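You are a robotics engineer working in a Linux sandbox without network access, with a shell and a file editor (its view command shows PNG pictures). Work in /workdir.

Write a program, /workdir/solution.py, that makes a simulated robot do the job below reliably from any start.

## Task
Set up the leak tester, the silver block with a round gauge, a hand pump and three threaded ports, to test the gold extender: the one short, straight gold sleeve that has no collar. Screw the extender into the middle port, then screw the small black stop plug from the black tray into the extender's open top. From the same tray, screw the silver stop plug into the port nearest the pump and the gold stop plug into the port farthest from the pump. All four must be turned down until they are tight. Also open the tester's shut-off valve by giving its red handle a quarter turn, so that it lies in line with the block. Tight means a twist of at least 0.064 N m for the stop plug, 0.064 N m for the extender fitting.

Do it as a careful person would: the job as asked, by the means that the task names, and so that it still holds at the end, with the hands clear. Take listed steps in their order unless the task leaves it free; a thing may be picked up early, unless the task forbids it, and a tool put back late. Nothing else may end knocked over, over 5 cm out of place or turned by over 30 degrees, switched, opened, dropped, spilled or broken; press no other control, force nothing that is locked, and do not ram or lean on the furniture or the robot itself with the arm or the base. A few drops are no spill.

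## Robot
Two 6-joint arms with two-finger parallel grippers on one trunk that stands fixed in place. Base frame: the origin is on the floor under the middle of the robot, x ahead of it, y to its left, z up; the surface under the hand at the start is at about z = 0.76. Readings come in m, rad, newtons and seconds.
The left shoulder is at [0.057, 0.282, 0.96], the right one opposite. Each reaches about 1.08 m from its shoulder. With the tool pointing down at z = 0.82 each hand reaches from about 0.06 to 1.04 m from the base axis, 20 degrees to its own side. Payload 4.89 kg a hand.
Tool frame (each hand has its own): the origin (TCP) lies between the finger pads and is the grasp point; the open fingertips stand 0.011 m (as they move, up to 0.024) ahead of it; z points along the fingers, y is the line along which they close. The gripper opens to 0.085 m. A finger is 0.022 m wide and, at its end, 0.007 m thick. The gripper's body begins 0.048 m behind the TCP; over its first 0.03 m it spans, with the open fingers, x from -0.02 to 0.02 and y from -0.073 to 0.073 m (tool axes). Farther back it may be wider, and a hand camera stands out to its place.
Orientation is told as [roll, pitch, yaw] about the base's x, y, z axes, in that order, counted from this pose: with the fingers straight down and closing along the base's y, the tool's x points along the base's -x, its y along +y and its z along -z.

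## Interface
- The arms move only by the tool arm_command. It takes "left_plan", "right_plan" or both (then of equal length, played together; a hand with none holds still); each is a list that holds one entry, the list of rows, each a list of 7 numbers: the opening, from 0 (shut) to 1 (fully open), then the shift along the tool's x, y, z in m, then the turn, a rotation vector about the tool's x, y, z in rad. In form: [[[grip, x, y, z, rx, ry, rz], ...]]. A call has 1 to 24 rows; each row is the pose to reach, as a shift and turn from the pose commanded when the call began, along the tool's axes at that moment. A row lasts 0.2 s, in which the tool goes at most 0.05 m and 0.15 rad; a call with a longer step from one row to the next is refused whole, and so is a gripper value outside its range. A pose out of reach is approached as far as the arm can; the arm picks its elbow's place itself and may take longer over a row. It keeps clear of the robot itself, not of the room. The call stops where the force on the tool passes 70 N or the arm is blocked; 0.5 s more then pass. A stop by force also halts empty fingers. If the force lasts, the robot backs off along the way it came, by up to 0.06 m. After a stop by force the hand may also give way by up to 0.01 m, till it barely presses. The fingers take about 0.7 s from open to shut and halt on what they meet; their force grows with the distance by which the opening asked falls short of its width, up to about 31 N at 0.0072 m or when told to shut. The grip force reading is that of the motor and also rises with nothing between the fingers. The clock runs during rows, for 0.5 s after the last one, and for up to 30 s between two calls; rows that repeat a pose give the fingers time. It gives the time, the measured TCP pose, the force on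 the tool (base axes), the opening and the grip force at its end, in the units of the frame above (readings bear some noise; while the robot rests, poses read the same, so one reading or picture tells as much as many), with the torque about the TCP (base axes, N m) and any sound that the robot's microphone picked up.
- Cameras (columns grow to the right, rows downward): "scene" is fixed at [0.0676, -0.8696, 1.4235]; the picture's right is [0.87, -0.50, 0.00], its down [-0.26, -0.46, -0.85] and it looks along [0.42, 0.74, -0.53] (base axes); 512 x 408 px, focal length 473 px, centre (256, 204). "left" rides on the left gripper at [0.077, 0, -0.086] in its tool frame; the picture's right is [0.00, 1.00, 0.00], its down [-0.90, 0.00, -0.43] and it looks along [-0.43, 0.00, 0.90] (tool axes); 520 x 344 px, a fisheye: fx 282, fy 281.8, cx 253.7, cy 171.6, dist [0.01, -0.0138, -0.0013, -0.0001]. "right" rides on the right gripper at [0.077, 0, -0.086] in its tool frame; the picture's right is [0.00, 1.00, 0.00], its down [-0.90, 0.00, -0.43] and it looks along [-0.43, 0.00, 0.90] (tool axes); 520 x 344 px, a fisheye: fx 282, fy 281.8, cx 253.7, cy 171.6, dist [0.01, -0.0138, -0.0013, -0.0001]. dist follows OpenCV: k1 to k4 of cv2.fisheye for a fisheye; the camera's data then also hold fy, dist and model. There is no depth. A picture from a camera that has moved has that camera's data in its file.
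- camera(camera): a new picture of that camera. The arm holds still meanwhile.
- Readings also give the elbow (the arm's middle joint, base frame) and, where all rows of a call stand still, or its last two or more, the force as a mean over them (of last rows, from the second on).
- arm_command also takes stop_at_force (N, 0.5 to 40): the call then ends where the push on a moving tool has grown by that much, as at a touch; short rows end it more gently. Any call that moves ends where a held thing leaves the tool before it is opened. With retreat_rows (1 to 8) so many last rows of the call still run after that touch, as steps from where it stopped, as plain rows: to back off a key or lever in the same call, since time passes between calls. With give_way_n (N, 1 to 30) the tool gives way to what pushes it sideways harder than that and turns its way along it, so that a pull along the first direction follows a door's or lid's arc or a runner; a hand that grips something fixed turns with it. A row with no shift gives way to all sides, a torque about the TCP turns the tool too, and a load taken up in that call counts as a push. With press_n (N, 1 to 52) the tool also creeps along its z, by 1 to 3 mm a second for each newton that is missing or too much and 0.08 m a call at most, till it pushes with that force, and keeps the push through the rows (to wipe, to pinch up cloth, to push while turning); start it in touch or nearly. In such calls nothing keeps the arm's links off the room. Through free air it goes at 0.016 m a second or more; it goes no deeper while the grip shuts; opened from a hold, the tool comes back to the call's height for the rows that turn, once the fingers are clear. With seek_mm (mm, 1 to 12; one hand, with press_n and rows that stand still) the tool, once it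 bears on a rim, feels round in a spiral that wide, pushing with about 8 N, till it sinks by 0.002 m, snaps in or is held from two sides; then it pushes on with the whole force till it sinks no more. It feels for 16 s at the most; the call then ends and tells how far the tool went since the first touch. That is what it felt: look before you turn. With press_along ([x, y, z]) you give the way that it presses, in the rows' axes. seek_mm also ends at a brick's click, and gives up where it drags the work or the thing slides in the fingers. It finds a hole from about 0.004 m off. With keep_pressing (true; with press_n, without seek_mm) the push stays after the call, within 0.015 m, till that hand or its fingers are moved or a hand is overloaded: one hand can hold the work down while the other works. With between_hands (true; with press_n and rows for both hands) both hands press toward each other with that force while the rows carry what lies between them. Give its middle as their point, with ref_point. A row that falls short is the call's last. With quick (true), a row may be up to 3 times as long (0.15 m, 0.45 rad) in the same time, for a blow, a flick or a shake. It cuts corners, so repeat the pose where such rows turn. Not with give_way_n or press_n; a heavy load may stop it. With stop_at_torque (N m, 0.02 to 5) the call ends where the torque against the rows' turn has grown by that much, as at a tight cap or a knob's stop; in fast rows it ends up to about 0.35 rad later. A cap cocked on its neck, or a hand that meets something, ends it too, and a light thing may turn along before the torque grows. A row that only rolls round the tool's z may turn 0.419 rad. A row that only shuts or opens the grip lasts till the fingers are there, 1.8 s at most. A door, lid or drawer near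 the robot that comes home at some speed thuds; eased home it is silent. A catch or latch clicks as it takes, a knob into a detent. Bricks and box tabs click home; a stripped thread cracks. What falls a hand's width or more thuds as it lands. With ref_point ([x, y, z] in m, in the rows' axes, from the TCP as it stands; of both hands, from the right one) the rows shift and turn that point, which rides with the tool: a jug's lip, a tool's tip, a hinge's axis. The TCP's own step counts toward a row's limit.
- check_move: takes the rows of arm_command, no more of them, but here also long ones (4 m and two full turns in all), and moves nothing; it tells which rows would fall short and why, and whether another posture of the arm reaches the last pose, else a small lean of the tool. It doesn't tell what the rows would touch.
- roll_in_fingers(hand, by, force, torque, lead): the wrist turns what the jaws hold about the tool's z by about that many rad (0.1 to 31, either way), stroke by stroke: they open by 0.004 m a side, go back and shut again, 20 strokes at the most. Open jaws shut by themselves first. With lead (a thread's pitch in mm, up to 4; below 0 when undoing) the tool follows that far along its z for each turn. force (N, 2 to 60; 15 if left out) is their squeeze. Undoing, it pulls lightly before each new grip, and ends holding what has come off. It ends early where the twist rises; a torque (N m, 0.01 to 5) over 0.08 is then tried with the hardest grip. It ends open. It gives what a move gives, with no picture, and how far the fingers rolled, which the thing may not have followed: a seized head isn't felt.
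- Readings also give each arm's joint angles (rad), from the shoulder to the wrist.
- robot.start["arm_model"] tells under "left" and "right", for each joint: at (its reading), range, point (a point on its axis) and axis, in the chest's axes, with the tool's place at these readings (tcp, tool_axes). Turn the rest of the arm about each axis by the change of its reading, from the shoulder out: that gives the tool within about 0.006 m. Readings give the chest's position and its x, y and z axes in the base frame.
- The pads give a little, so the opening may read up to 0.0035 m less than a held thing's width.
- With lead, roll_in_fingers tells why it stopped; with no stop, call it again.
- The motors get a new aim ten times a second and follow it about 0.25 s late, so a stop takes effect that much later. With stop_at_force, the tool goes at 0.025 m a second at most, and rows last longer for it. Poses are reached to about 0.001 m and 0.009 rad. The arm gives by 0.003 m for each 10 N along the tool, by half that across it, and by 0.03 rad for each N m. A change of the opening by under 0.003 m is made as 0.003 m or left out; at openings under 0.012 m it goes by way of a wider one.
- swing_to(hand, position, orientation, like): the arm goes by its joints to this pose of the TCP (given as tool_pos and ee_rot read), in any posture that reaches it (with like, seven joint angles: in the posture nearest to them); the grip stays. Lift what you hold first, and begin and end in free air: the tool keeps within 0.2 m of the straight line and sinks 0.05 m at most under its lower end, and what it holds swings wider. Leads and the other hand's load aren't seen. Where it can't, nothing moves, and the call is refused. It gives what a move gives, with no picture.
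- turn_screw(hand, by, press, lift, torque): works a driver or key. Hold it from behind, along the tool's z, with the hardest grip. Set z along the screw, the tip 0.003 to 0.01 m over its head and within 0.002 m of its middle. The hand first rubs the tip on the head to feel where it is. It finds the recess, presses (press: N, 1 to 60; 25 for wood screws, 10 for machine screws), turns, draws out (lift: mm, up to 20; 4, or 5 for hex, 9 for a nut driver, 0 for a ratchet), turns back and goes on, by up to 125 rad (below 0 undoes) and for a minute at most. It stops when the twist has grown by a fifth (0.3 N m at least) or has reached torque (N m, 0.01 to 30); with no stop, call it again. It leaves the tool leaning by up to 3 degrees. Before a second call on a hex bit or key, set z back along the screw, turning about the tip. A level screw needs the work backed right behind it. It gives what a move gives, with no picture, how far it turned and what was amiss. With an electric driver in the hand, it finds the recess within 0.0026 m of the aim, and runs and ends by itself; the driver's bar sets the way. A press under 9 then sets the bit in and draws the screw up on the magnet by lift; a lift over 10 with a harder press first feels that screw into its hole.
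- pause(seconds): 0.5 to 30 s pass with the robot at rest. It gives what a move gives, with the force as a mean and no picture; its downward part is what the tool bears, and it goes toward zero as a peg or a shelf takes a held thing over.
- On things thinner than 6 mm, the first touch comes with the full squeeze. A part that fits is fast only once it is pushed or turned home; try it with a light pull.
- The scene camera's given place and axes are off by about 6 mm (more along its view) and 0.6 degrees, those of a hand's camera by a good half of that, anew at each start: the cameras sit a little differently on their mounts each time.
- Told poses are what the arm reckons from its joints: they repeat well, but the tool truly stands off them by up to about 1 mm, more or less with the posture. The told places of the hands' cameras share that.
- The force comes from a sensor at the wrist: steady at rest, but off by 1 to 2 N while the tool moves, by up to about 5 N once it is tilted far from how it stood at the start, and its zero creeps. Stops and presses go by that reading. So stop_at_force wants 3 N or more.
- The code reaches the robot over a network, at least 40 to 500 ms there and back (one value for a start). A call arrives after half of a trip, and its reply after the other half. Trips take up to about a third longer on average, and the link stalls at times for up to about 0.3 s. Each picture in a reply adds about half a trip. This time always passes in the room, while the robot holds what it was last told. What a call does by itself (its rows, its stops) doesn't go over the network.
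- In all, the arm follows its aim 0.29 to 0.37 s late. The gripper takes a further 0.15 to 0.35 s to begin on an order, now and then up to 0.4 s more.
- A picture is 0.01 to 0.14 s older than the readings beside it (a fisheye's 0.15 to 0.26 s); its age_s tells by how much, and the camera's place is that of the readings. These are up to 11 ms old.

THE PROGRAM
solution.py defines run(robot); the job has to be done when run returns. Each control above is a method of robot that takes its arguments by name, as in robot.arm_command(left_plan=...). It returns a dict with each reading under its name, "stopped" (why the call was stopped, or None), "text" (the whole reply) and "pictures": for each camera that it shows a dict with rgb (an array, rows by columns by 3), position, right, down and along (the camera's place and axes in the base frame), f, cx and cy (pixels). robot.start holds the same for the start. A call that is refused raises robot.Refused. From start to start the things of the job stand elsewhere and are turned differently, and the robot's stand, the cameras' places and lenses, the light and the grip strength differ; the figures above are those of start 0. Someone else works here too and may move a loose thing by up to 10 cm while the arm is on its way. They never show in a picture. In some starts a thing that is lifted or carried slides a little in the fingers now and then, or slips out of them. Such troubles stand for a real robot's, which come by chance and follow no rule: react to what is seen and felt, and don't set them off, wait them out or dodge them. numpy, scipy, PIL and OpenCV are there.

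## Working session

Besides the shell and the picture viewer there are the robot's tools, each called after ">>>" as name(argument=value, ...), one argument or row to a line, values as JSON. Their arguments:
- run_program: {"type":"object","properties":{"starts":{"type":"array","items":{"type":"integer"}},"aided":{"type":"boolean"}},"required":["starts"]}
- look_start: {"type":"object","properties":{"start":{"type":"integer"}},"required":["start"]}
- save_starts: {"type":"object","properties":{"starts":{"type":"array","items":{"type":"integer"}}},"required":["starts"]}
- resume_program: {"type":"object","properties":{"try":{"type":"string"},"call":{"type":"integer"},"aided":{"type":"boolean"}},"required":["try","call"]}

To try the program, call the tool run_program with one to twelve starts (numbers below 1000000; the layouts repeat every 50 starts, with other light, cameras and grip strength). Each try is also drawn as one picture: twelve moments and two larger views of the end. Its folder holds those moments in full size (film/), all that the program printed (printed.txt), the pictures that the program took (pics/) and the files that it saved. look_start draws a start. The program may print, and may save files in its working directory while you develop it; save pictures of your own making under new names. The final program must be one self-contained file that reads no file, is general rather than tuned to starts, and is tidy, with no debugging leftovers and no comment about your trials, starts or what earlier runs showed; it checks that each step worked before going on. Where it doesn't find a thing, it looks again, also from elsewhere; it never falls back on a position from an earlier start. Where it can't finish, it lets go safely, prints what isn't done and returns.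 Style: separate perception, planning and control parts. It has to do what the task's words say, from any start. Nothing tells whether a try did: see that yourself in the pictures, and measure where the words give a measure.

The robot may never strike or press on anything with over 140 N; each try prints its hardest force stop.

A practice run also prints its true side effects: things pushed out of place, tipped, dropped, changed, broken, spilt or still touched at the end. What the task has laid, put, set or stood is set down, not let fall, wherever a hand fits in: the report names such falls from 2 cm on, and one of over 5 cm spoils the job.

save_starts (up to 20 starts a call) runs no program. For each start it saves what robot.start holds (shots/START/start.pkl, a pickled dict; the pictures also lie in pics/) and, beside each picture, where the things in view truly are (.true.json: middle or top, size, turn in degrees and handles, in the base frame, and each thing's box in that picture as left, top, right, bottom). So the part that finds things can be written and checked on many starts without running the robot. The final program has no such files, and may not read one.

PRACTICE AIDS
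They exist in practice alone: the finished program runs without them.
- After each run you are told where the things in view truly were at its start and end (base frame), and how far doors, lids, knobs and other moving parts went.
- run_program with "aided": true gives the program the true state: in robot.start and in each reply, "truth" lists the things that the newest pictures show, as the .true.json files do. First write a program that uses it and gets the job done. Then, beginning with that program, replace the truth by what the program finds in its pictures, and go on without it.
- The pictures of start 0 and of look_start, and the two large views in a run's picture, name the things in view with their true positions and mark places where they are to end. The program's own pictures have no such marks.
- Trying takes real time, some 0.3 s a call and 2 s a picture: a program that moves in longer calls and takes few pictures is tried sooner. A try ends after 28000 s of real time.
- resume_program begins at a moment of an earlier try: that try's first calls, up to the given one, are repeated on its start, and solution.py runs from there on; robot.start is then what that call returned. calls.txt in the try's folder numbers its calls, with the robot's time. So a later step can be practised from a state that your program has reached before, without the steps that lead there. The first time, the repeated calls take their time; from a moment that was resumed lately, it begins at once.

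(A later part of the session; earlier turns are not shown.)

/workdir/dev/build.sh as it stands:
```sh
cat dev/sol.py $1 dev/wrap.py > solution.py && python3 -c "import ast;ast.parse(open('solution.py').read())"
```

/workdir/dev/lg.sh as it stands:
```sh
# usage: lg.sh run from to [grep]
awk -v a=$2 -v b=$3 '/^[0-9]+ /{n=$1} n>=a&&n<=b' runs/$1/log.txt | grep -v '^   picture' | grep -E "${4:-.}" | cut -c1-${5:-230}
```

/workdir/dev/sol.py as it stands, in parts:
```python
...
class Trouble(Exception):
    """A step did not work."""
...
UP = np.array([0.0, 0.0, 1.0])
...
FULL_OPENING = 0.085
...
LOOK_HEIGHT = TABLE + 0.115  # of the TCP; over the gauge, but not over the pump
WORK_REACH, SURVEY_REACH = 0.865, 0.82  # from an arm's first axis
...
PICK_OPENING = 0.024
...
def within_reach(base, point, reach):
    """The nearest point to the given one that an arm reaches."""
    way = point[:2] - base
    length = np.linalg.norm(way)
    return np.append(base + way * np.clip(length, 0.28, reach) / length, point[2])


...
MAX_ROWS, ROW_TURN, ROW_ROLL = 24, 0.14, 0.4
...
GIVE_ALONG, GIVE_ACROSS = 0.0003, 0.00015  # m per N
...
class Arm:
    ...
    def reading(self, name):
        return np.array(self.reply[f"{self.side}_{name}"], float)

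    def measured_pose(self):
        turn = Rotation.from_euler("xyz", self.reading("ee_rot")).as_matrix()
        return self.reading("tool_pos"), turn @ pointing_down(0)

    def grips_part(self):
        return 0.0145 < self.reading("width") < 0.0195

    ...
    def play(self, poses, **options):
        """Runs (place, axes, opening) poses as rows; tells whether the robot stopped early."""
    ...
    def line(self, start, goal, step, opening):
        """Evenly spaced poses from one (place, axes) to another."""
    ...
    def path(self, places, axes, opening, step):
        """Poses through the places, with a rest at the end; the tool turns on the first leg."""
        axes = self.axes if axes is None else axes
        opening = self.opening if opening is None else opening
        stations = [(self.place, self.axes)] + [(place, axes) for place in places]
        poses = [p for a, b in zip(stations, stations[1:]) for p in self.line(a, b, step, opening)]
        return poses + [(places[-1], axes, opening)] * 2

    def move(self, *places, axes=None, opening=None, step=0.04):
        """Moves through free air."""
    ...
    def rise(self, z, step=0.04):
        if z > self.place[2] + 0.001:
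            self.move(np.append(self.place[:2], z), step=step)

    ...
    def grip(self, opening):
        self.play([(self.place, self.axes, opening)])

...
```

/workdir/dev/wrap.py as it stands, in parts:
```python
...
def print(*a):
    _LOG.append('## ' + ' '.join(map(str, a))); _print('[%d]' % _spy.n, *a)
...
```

```bash
cd /workdir && sh dev/lg.sh 013_start20 98 108 . 330; sh dev/lg.sh 013_start20 321 330; echo; sh dev/lg.sh 013_start0 258 307 | sed -E 's/t[0-9.]+ p/p/; s/<fit//' | cut -c1-170; grep -h -o "the commanded pose.*" -r runs/00[4-9]*/printed.txt | cut -c1-200 | sort | uniq -c | head
```

```text
98 R feel<tighten<fit t197.8 p[0.7447,0.1048,0.8254] r[0.002,0.0,0.117] F[0.2,0.6,0.0] Tz0.24 w0.0168 f36.7 
99 R grip<tighten<fit t199.1 p[0.7447,0.1048,0.8254] r[0.002,0.0,0.106] F[0.4,0.3,0.3] Tz0.01 w0.0208 f0.2 
   tighten -> True (0.1s)
100 R grip<fit t200.2 p[0.7447,0.1048,0.8253] r[0.002,0.0,0.106] F[0.5,0.5,0.0] Tz0.01 w0.0256 f0.1 
101 R move<rise<fit t202.3 p[0.7444,0.1047,0.8741] r[0.002,0.0,0.106] F[0.1,-0.1,0.3] Tz-0.01 w0.0256 f0.1 
## Done: screw the extender into the middle port.
102 R move<rise<travel t204.1 p[0.743,0.1037,1.0455] r[0.003,-0.007,0.107] F[0.8,0.3,0.3] Tz0.0 w0.0256 f0.1 right hand out of reach,approached as far as the arm can: row 5 (row 5: joint 3 at its end (1 is at the shoulder); short by 0.013 m and 0.0 rad)
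## Trouble: the right arm fell short of a pose.
103 R move<rise<travel t205.0 p[0.7415,0.1032,1.0526] r[0.005,-0.009,0.109] F[0.7,0.7,0.9] Tz0.0 w0.0256 f0.1 right hand out of reach,approached as far as the arm can: row 1 (row 1: joint 3 at its end (1 is at the shoulder); short by 0.008 m and 0.0 rad)
104 R move<travel<park t210.1 p[0.3994,-0.568,1.0497] r[0.002,-0.002,0.005] F[0.6,1.0,-0.1] Tz-0.01 w0.0256 f0.0 
## Trouble: the right arm fell short of a pose.
105 R move<rise<travel t211.4 p[0.3996,-0.5682,1.0606] r[0.002,-0.002,0.005] F[0.1,0.7,0.2] Tz-0.01 w0.0256 f0.0 
106 R move<travel<park t212.8 p[0.3996,-0.5682,1.0606] r[0.002,-0.002,-0.004] F[0.5,0.2,0.4] Tz-0.01 w0.0256 f0.1 
107 L move<travel<survey t216.9 p[0.5852,0.1046,1.0098] r[-0.002,-0.002,0.002] F[-0.1,0.2,0.5] Tz0.03 w0.0852 f0.0 
108 L look<survey<bare_spot
   choose_spot -> [0.5965, 0.1698, 0.76] (0.0s)
321 L grip<grasp<pick t609.2 p[0.5972,-0.0388,0.7898] r[0.003,0.0,-1.412] F[-0.1,0.9,0.4] Tz0.04 w0.0179 f36.5  T('stop',0.597,-0.039,0.769,-37.0,1)
322 L move<rise<carry t611.1 p[0.5976,-0.0387,0.8348] r[0.003,0.0,-1.412] F[0.2,0.3,-0.4] Tz0.03 w0.0179 f36.6  T('stop',0.598,-0.039,0.814,-37.0,1)
323 L move<travel<carry t615.6 p[0.746,0.059,0.8343] r[-0.002,-0.002,0.412] F[-0.3,1.3,-0.2] Tz0.01 w0.0179 f36.9  T('stop',0.746,0.06,0.814,67.0,1)
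324 L move<start_thread<fit t617.0 p[0.7457,0.0591,0.8303] r[-0.002,-0.002,0.412] F[-0.4,0.0,0.2] Tz0.03 w0.0179 f36.9  T('stop',0.746,0.06,0.81,67.0,1)
325 L feel<start_thread<fit t618.1 p[0.7457,0.0591,0.8304] r[-0.002,-0.002,0.412] F[-0.3,0.3,-0.1] Tz0.03 w0.0179 f37.1 
326 L probe<start_thread<fit t620.3 p[0.7452,0.0586,0.8267] r[-0.002,0.003,0.41] F[0.1,0.4,0.0] Tz0.03 w0.0179 f36.3 stopped in row 8 (left hand): the force on the tool changed by as much as was asked; the commanded pose now lies 
327 L roll<start_thread<fit t623.2 p[0.7452,0.0586,0.8266] r[-0.003,-0.002,-0.386] F[-2.4,-2.1,4.4] Tz0.04 w0.0179 f37.1  T('stop',0.745,0.059,0.806,22.0,0)
328 L move<start_thread<fit t624.5 p[0.7452,0.0586,0.8266] r[-0.003,0.0,-0.384] F[-2.4,0.1,-1.0] Tz0.04 w0.0179 f36.4 
329 L feel<start_thread<fit t625.6 p[0.7452,0.0586,0.8266] r[-0.003,0.0,-0.384] F[-2.4,0.1,-0.9] Tz0.03 w0.0179 f36.0 
   start_thread -> False (0.0s)
330 L move<rise<fit t627.0 p[0.7452,0.0586,0.8266] r[-0.005,0.0,-0.386] F[0.9,-3.6,-9.2] Tz0.01 w0.0179 f36.8 

258 L probe<start_thread p[0.5449,0.059,0.828] r[0.0,0.002,0.4] F[-0.8,0.2,0.4] Tz-0.01 w0.0181 f30.4 stopped in row 8 (left hand): the force on the tool changed by as mu
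259 L roll<start_thread p[0.5448,0.0589,0.8279] r[0.002,-0.002,-0.4] F[0.6,2.9,3.2] Tz0.02 w0.0181 f31.2  T('stop',0.545,0.059,0.806,21.0,0)
260 L move<start_thread p[0.5449,0.0589,0.8279] r[0.0,-0.002,-0.401] F[0.0,-0.1,-2.3] Tz0.01 w0.0181 f30.8 
261 L feel<start_thread p[0.5449,0.0589,0.8279] r[0.0,-0.002,-0.401] F[-0.3,0.1,-2.5] Tz0.01 w0.0181 f30.5 
262 L move<start_thread p[0.5449,0.0589,0.8279] r[0.0,-0.002,-0.401] F[0.0,0.3,-2.4] Tz0.01 w0.0181 f31.0 
263 L grip<start_thread p[0.5452,0.0588,0.8291] r[0.0,-0.002,-0.401] F[-0.4,-0.1,0.7] Tz0.0 w0.0203 f0.2 
   start_thread -> True (0.0s)
264 L move p[0.5451,0.0587,0.8262] r[0.0,0.0,0.398] F[-0.2,0.5,0.6] Tz-0.01 w0.0207 f0.0 
265 L roll<run_down p[0.5451,0.0586,0.8261] r[0.0,-0.003,0.405] F[-0.7,0.4,-0.4] Tz-0.01 w0.0207 f0.1  T('stop',0.545,0.059,0.805,-153.0,0)
266 L roll<run_down p[0.5451,0.0587,0.8262] r[0.002,-0.002,0.401] F[-0.5,0.6,-0.3] Tz-0.02 w0.0207 f0.1  T('stop',0.545,0.059,0.805,27.0,0)
267 L roll<run_down p[0.5451,0.0587,0.8262] r[0.002,-0.005,0.405] F[0.0,0.5,0.3] Tz0.0 w0.0207 f0.1  T('stop',0.545,0.059,0.804,-152.0,0)
268 L roll<run_down p[0.545,0.0587,0.8263] r[0.0,-0.003,0.398] F[-0.3,-0.5,-0.5] Tz-0.02 w0.0203 f0.0  T('stop',0.545,0.059,0.803,31.0,0)
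269 L roll<run_down p[0.545,0.0587,0.8253] r[0.0,-0.003,0.4] F[-0.8,0.0,0.4] Tz0.0 w0.0207 f0.0  T('stop',0.545,0.059,0.803,-145.0,0)
270 L roll<run_down p[0.5452,0.0586,0.8258] r[0.0,0.0,0.403] F[-0.5,0.0,-0.4] Tz-0.01 w0.0207 f0.0  T('stop',0.545,0.059,0.802,170.0,0)
271 L feel<tighten p[0.5451,0.0586,0.8256] r[0.0,0.002,0.402] F[-0.3,0.0,-0.4] Tz-0.01 w0.0207 f0.0 
272 L grip<tighten p[0.5451,0.0587,0.8256] r[0.001,0.002,0.402] F[-0.6,0.5,-0.2] Tz0.0 w0.0177 f31.2 
273 L roll<tighten p[0.5451,0.0588,0.8256] r[0.003,0.002,0.2] F[-0.1,0.5,0.1] Tz0.0 w0.0177 f30.5  T('stop',0.545,0.059,0.802,159.0,0)
274 L roll<tighten p[0.5451,0.0588,0.8255] r[0.003,0.002,0.004] F[-0.1,-0.1,0.5] Tz0.01 w0.0177 f31.2  T('stop',0.545,0.059,0.802,148.0,0)
275 L roll<tighten p[0.5451,0.0588,0.8255] r[0.004,0.002,-0.199] F[-0.8,0.3,0.3] Tz0.02 w0.0177 f30.6  T('stop',0.545,0.059,0.802,136.0,0)
276 L roll<tighten p[0.5451,0.0588,0.8254] r[0.003,0.002,-0.402] F[0.0,0.4,0.0] Tz0.01 w0.0177 f30.6  T('stop',0.545,0.059,0.802,124.0,0)
277 L grip<tighten p[0.5451,0.0588,0.8255] r[0.003,0.002,-0.402] F[0.1,0.2,0.2] Tz-0.01 w0.0213 f0.1  T('stop',0.545,0.059,0.802,125.0,0)
278 L move<tighten p[0.545,0.0587,0.8255] r[0.004,0.002,0.403] F[-0.2,0.6,-0.5] Tz0.0 w0.0213 f0.1 
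279 L feel<tighten p[0.5451,0.0587,0.8255] r[0.003,0.001,0.402] F[-0.1,0.4,-0.7] Tz0.0 w0.0213 f0.2 
280 L grip<tighten p[0.545,0.0587,0.8256] r[0.003,0.001,0.402] F[-0.2,0.3,-0.3] Tz0.0 w0.0181 f30.5 
281 L roll<tighten p[0.545,0.0587,0.8255] r[0.004,0.002,0.204] F[-0.1,-0.2,0.0] Tz0.0 w0.0181 f31.0  T('stop',0.545,0.059,0.802,113.0,0)
282 L roll<tighten p[0.545,0.0587,0.8255] r[0.003,0.002,0.0] F[-0.9,0.0,0.5] Tz0.02 w0.0181 f30.5  T('stop',0.545,0.059,0.802,102.0,0)
283 L roll<tighten p[0.545,0.0588,0.8254] r[0.003,0.002,-0.199] F[0.0,0.8,0.3] Tz0.03 w0.0181 f31.0  T('stop',0.545,0.059,0.802,90.0,0)
284 L roll<tighten p[0.545,0.0588,0.8254] r[0.003,0.002,-0.398] F[0.1,0.1,0.1] Tz0.1 w0.0181 f31.1  T('stop',0.545,0.059,0.802,79.0,0)
285 L grip<tighten p[0.545,0.0588,0.8254] r[0.003,0.002,-0.398] F[-0.1,0.0,-0.2] Tz0.01 w0.0217 f0.0 
286 L move<tighten p[0.545,0.0587,0.8254] r[0.005,0.0,0.396] F[-0.1,0.1,0.3] Tz-0.01 w0.0217 f0.1 
287 L feel<tighten p[0.545,0.0587,0.8255] r[0.004,0.0,0.396] F[0.0,0.1,0.0] Tz0.0 w0.0217 f0.0 
288 L grip<tighten p[0.545,0.0587,0.8255] r[0.004,0.0,0.396] F[0.1,-0.5,0.2] Tz0.0 w0.0177 f30.4 
289 L roll<tighten p[0.545,0.0587,0.8255] r[0.004,0.0,0.201] F[-0.2,-0.4,-0.4] Tz0.11 w0.0177 f30.5  T('stop',0.545,0.059,0.802,69.0,0)
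290 L roll<tighten p[0.545,0.0588,0.8254] r[0.002,0.0,0.155] F[-0.5,0.4,-0.2] Tz0.12 w0.0177 f31.0  T('stop',0.545,0.059,0.802,67.0,0)
291 L roll<tighten p[0.5449,0.0588,0.8255] r[0.0,-0.002,0.105] F[-0.2,-0.2,-0.4] Tz0.19 w0.0173 f31.0 
292 L feel<tighten p[0.5449,0.0588,0.8255] r[0.0,-0.002,0.103] F[0.0,-0.2,-0.3] Tz0.16 w0.0173 f31.1 
293 L grip<tighten p[0.5449,0.0588,0.8255] r[0.0,-0.002,0.103] F[-0.1,-0.2,-0.4] Tz0.0 w0.0213 f0.1 
   tighten -> True (0.1s)
294 L grip p[0.5449,0.0588,0.8255] r[0.0,-0.002,0.103] F[-0.1,-0.2,-0.5] Tz0.0 w0.0264 f0.0 
295 L move<rise p[0.5449,0.0588,0.8743] r[0.0,0.0,0.103] F[-0.1,-0.4,-0.5] Tz-0.02 w0.0264 f0.1 
## Done: screw the gold plug in far from the pump.
296 L move<rise<travel p[0.5448,0.0585,0.9246] r[0.0,0.0,0.103] F[-0.2,0.0,-0.3] Tz-0.02 w0.0264 f0.1 
297 L move<travel<look_at p[0.5045,0.1647,0.9245] r[0.0,-0.002,0.004] F[-0.4,-0.2,-0.1] Tz0.0 w0.0847 f0.0 
298 L look<look_at<open_valve
   handle_angle -> 1.5708 (0.0s)
299 L move<travel<push_valve p[0.4703,0.2024,0.8764] r[0.0,0.004,0.003] F[-1.0,0.0,-0.1] Tz0.01 w0.0 f25.2 
300 L move<push_valve<open_valve p[0.5296,0.2023,0.8568] r[0.0,-0.602,0.003] F[-1.0,-0.8,1.1] Tz0.08 w0.0 f25.0 
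301 L probe<push_valve<open_valve p[0.5481,0.2024,0.8267] r[0.0,-0.602,0.003] F[-1.5,-1.2,0.7] Tz0.12 w0.0 f25.2 
302 L probe<push_valve<open_valve p[0.5566,0.1726,0.8266] r[0.0,-0.6,0.002] F[-3.7,-0.7,-0.9] Tz0.06 w0.0 f25.4  T('shut',0.583,0.185,0.809,4.0,None)
303 L move<push_valve<open_valve p[0.5455,0.1726,0.8322] r[0.0,-0.602,0.004] F[-0.6,-0.6,0.4] Tz0.06 w0.0 f24.8 
304 L move<push_valve<open_valve p[0.5151,0.1724,0.8927] r[0.0,-0.602,0.004] F[-0.8,-1.0,0.2] Tz0.08 w0.0 f25.3 
305 L move<rise<travel p[0.5152,0.1725,0.9245] r[-0.002,-0.602,0.004] F[-0.5,-0.8,0.5] Tz0.07 w0.0 f24.6 
306 L move<travel<look_at p[0.5044,0.1638,0.9243] r[-0.003,-0.002,0.003] F[-0.1,0.0,-0.1] Tz-0.01 w0.0851 f0.0 
307 L look<look_at<open_valve
   handle_angle -> 0.0349 (0.0s)
## Done: open the shut-off valve.
     19 the commanded pose is now the measured one
      4 the commanded pose now lies on the row's line, as far along as the tool got
      1 the commanded pose now lies on the row's line, as far along as the tool got ["stopped in row 12 (left hand): the force on the tool changed by as much as was asked; the commanded pose now lies on the r
      2 the commanded pose now lies on the row's line, as far along as the tool got ["stopped in row 13 (left hand): the force on the tool changed by as much as was asked; the commanded pose now lies on the r
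      1 the commanded pose now lies on the row's line, as far along as the tool got ["stopped in row 23 (left hand): the force on the tool changed by as much as was asked; the commanded pose now lies on the r
```

```bash
cd /workdir
cat > dev/ed.py <<'EOF'
def edit(*pairs, path='dev/sol.py'):
    s=open(path).read()
    for a,b in zip(pairs[::2],pairs[1::2]):
        if isinstance(a,tuple):
            assert s.count(a[0])==1,(s.count(a[0]),a[0]); i=s.index(a[0]); j=s.index(a[1],i+1); s=s[:i]+b+s[j:]
        else:
            assert s.count(a)==1,(s.count(a),a); s=s.replace(a,b)
    open(path,'w').write(s)
EOF
cat > /tmp/e.py <<'EOF'
import sys; sys.path.insert(0,'dev')
from ed import edit
edit(
("    def play(self, poses","    def line(self"),'''    def play(self, poses, **options):
        """Runs (place, axes, opening) poses as rows; gives why the robot stopped early, or None."""
        for first in range(0, len(poses), MAX_ROWS):
            batch = poses[first:first + MAX_ROWS]
            rows = [np.hstack([opening / FULL_OPENING, (place - self.place) @ self.axes,
                               Rotation.from_matrix(self.axes.T @ axes).as_rotvec()]).tolist()
                    for place, axes, opening in batch]
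            way = [self.place] + [pose[0] for pose in batch]
            self.reply = self.robot.arm_command(**{f"{self.side}_plan": [rows]}, **options)
            self.place, self.axes, self.opening = batch[-1]
            place, axes = self.measured_pose()
            if self.reply["stopped"]:
                if "stop_at_force" in options:
                    way = np.linspace(way[:-1], way[1:], 30).reshape(-1, 3)
                    self.place = way[np.linalg.norm(way - place, axis=1).argmin()]
                else:
                    self.place, self.axes = place, axes
                return self.reply["stopped"]
            if "press_n" in options:
                self.place = np.append(self.place[:2], place[2] - GIVE_ALONG * self.reading("force")[2])
        return None

    def check_arrival(self):
        """Makes sure that the tool is where it was sent, and works off the reckoning's drift."""
        place, axes = self.measured_pose()
        shift, turn = place - self.place, Rotation.from_matrix(axes @ self.axes.T).as_rotvec()
        arrived = np.linalg.norm(shift) < 0.003 and np.linalg.norm(turn) < 0.04
        share = 0.15 if arrived else 1.0
        self.place = self.place + share * shift
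        self.axes = Rotation.from_rotvec(share * turn).as_matrix() @ self.axes
        if not arrived:
            raise Trouble(f"the {self.side} arm fell short of a pose")

''',
'''            raise Trouble(f"the {self.side} arm was stopped: {self.reply['stopped']}")

    def probe''','''            raise Trouble(f"the {self.side} arm was stopped: {stopped}")
        self.check_arrival()

    def nudge(self, place):
        """Commands a place close by, which a fixed thing in the fingers may keep the tool from."""
        self.play([(place, self.axes, self.opening)] * 3)

    def is_held_down(self):
        """Pulls up lightly; tells whether what the fingers grip keeps the tool from rising."""
        z = self.reading("tool_pos")[2]
        self.nudge(np.append(self.place[:2], z + 0.0028))
        return self.grips_part() and self.reading("tool_pos")[2] < z + 0.001

    def probe''',
'''        self.rise(goal[2])
        self.move(*route''','''        if goal[2] > max(self.place[2], LOOK_HEIGHT) + 0.01:
            clear = np.append(self.place[:2], max(self.place[2], LOOK_HEIGHT))
            self.move(clear, within_reach(self.base, np.append(clear[:2], goal[2]), SURVEY_REACH))
        self.rise(goal[2])
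        self.move(*route''',
("    arm.move(arm.place + 0.003 * UP)\n","    arm.load = None\n    arm.grip(LOOSE"),'''    if not arm.is_held_down():
        return False
    aside = np.clip(GIVE_ACROSS * (arm.reading("force") - free)[:2], -0.002, 0.002)
    arm.nudge(np.append(arm.place[:2] + aside, arm.reading("tool_pos")[2]))
''',
'''            if arm.load:
                if on_tester''','''            if arm.load and arm.is_held_down():
                arm.load = None
                arm.grip(PICK_OPENING)
            if arm.load:
                if on_tester''',
"(0.0005, 0.0015, 0.0025, None)","(0.002, 0.003, 0.004, None)",
)
EOF
python3 /tmp/e.py && sh dev/build.sh
cat > dev/inhand.py <<'EOF'
import sys,re,glob,numpy as np
for f in sorted(glob.glob('runs/%s*/log.txt'%sys.argv[1])):
    out=[];on=False
    for l in open(f):
        m=re.match(r'(\d+) (\w) (\S+) t\S+ p(\S+) r(\S+) F\S+ Tz\S+ w(\S+)',l)
        if not m: continue
        if m[3].startswith('grip<grasp'): on=True; out.append('\n  %s%s'%(m[1],m[2]))
        elif m[3].startswith(('grip','roll')): on=False
        if on:
            p=np.array(eval(m[4]))
            for t in re.findall(r" T(\(.*?\))",l):
                t=eval(t); d=np.array(t[1:4])-p
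                if t[0] in('exte','stop') and np.linalg.norm(d[:2])<.012: out.append('%s(%.0f,%.0f,%.1f t%d w%.1f)'%(t[0][0],*(d*1e3),t[5],float(m[6])*1e3))
            if 'left the tool' in l: out.append('DROP@'+m[1]); on=False
    print(f.split('/')[1],*out)
EOF
python3 dev/inhand.py 013
```

```text
013_start0 
  40R e(-1,0,-23.9 t1 w17.3) e(-2,-1,-24.1 t1 w17.3) e(-1,-1,-24.4 t1 w16.7) e(-1,-1,-24.8 t1 w16.7) e(-1,-1,-24.7 t1 w16.7) e(-0,-1,-24.0 t0 w16.7) 
  132L s(1,0,-22.4 t0 w18.1) s(-0,-0,-22.4 t0 w18.1) s(0,1,-21.9 t0 w18.1) s(-0,-0,-22.0 t0 w18.1) s(0,-0,-22.2 t0 w18.1) 
  146L s(1,-0,-22.5 t0 w18.1) s(0,0,-22.3 t0 w18.1) s(1,0,-22.0 t0 w18.1) s(1,0,-22.1 t0 w18.1) s(0,1,-22.6 t0 w18.1) 
  198L s(0,-0,-22.1 t0 w18.1) s(-0,0,-21.9 t0 w18.1) s(-0,0,-22.0 t0 w17.7) s(0,0,-22.2 t0 w17.7) 
  253L s(-1,0,-22.1 t1 w18.1) s(-0,0,-22.0 t1 w18.1) s(0,0,-21.7 t1 w18.1) s(0,0,-21.8 t1 w18.1) s(0,0,-22.0 t0 w18.1)
013_start1 
  42L e(0,-0,-23.7 t1 w17.2) e(0,-0,-23.5 t1 w17.2) e(1,0,-24.3 t1 w17.2) e(1,0,-24.1 t1 w17.2) e(1,-0,-23.4 t0 w17.2) 
  105L s(1,1,-21.3 t0 w18.0) s(1,0,-21.7 t0 w18.0) s(1,-0,-21.5 t1 w18.0) s(1,-0,-21.5 t1 w18.0) s(1,-0,-21.6 t1 w18.0) 
  119L s(0,-0,-20.6 t0 w18.0) s(0,-0,-21.1 t0 w18.0) s(1,0,-20.4 t0 w18.0) s(0,0,-20.7 t0 w18.0) 
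  183L s(0,-1,-22.0 t1 w18.0) s(0,-1,-22.3 t1 w18.0) s(0,-1,-23.9 t0 w17.2) s(0,-1,-23.7 t0 w17.2) s(1,-0,-24.0 t0 w17.2)
013_start20 
  39R e(0,-0,-23.6 t0 w17.2) e(-0,-1,-23.3 t1 w17.2) e(-1,0,-23.2 t1 w17.2) e(-1,0,-24.1 t0 w17.2) e(0,0,-23.6 t0 w17.2) 
  128L s(-1,1,-22.2 t0 w17.5) s(-1,0,-21.7 t0 w17.5) s(-1,0,-21.7 t0 w17.5) s(-1,0,-21.5 t0 w17.5) s(-1,0,-21.9 t0 w17.5) 
  142L s(0,1,-21.7 t0 w17.9) s(-0,0,-22.1 t0 w17.9) s(-1,0,-22.0 t0 w17.2) s(-0,1,-22.3 t0 w17.2) 
  227L s(-1,1,-20.8 t0 w17.5) s(-1,-0,-21.7 t0 w17.5) s(-1,0,-21.6 t0 w17.5) s(-1,0,-21.5 t0 w17.5) 
  321L s(-0,-0,-20.8 t1 w17.9) s(0,-0,-20.8 t1 w17.9) s(0,1,-20.3 t1 w17.9) s(0,1,-20.3 t1 w17.9) s(-0,0,-20.7 t0 w17.9)
013_start9 
  40R e(-1,-1,-24.0 t1 w16.8) e(-1,1,-24.5 t0 w16.8) e(-0,-0,-24.3 t0 w16.8) e(-1,0,-24.6 t0 w16.8) e(-1,0,-24.0 t0 w16.8) 
  72L e(1,-1,-22.9 t0 w16.8) e(1,-1,-22.9 t0 w16.8) e(1,-0,-23.1 t0 w16.8) e(1,0,-22.9 t0 w16.8) e(1,0,-23.0 t0 w16.8)
```

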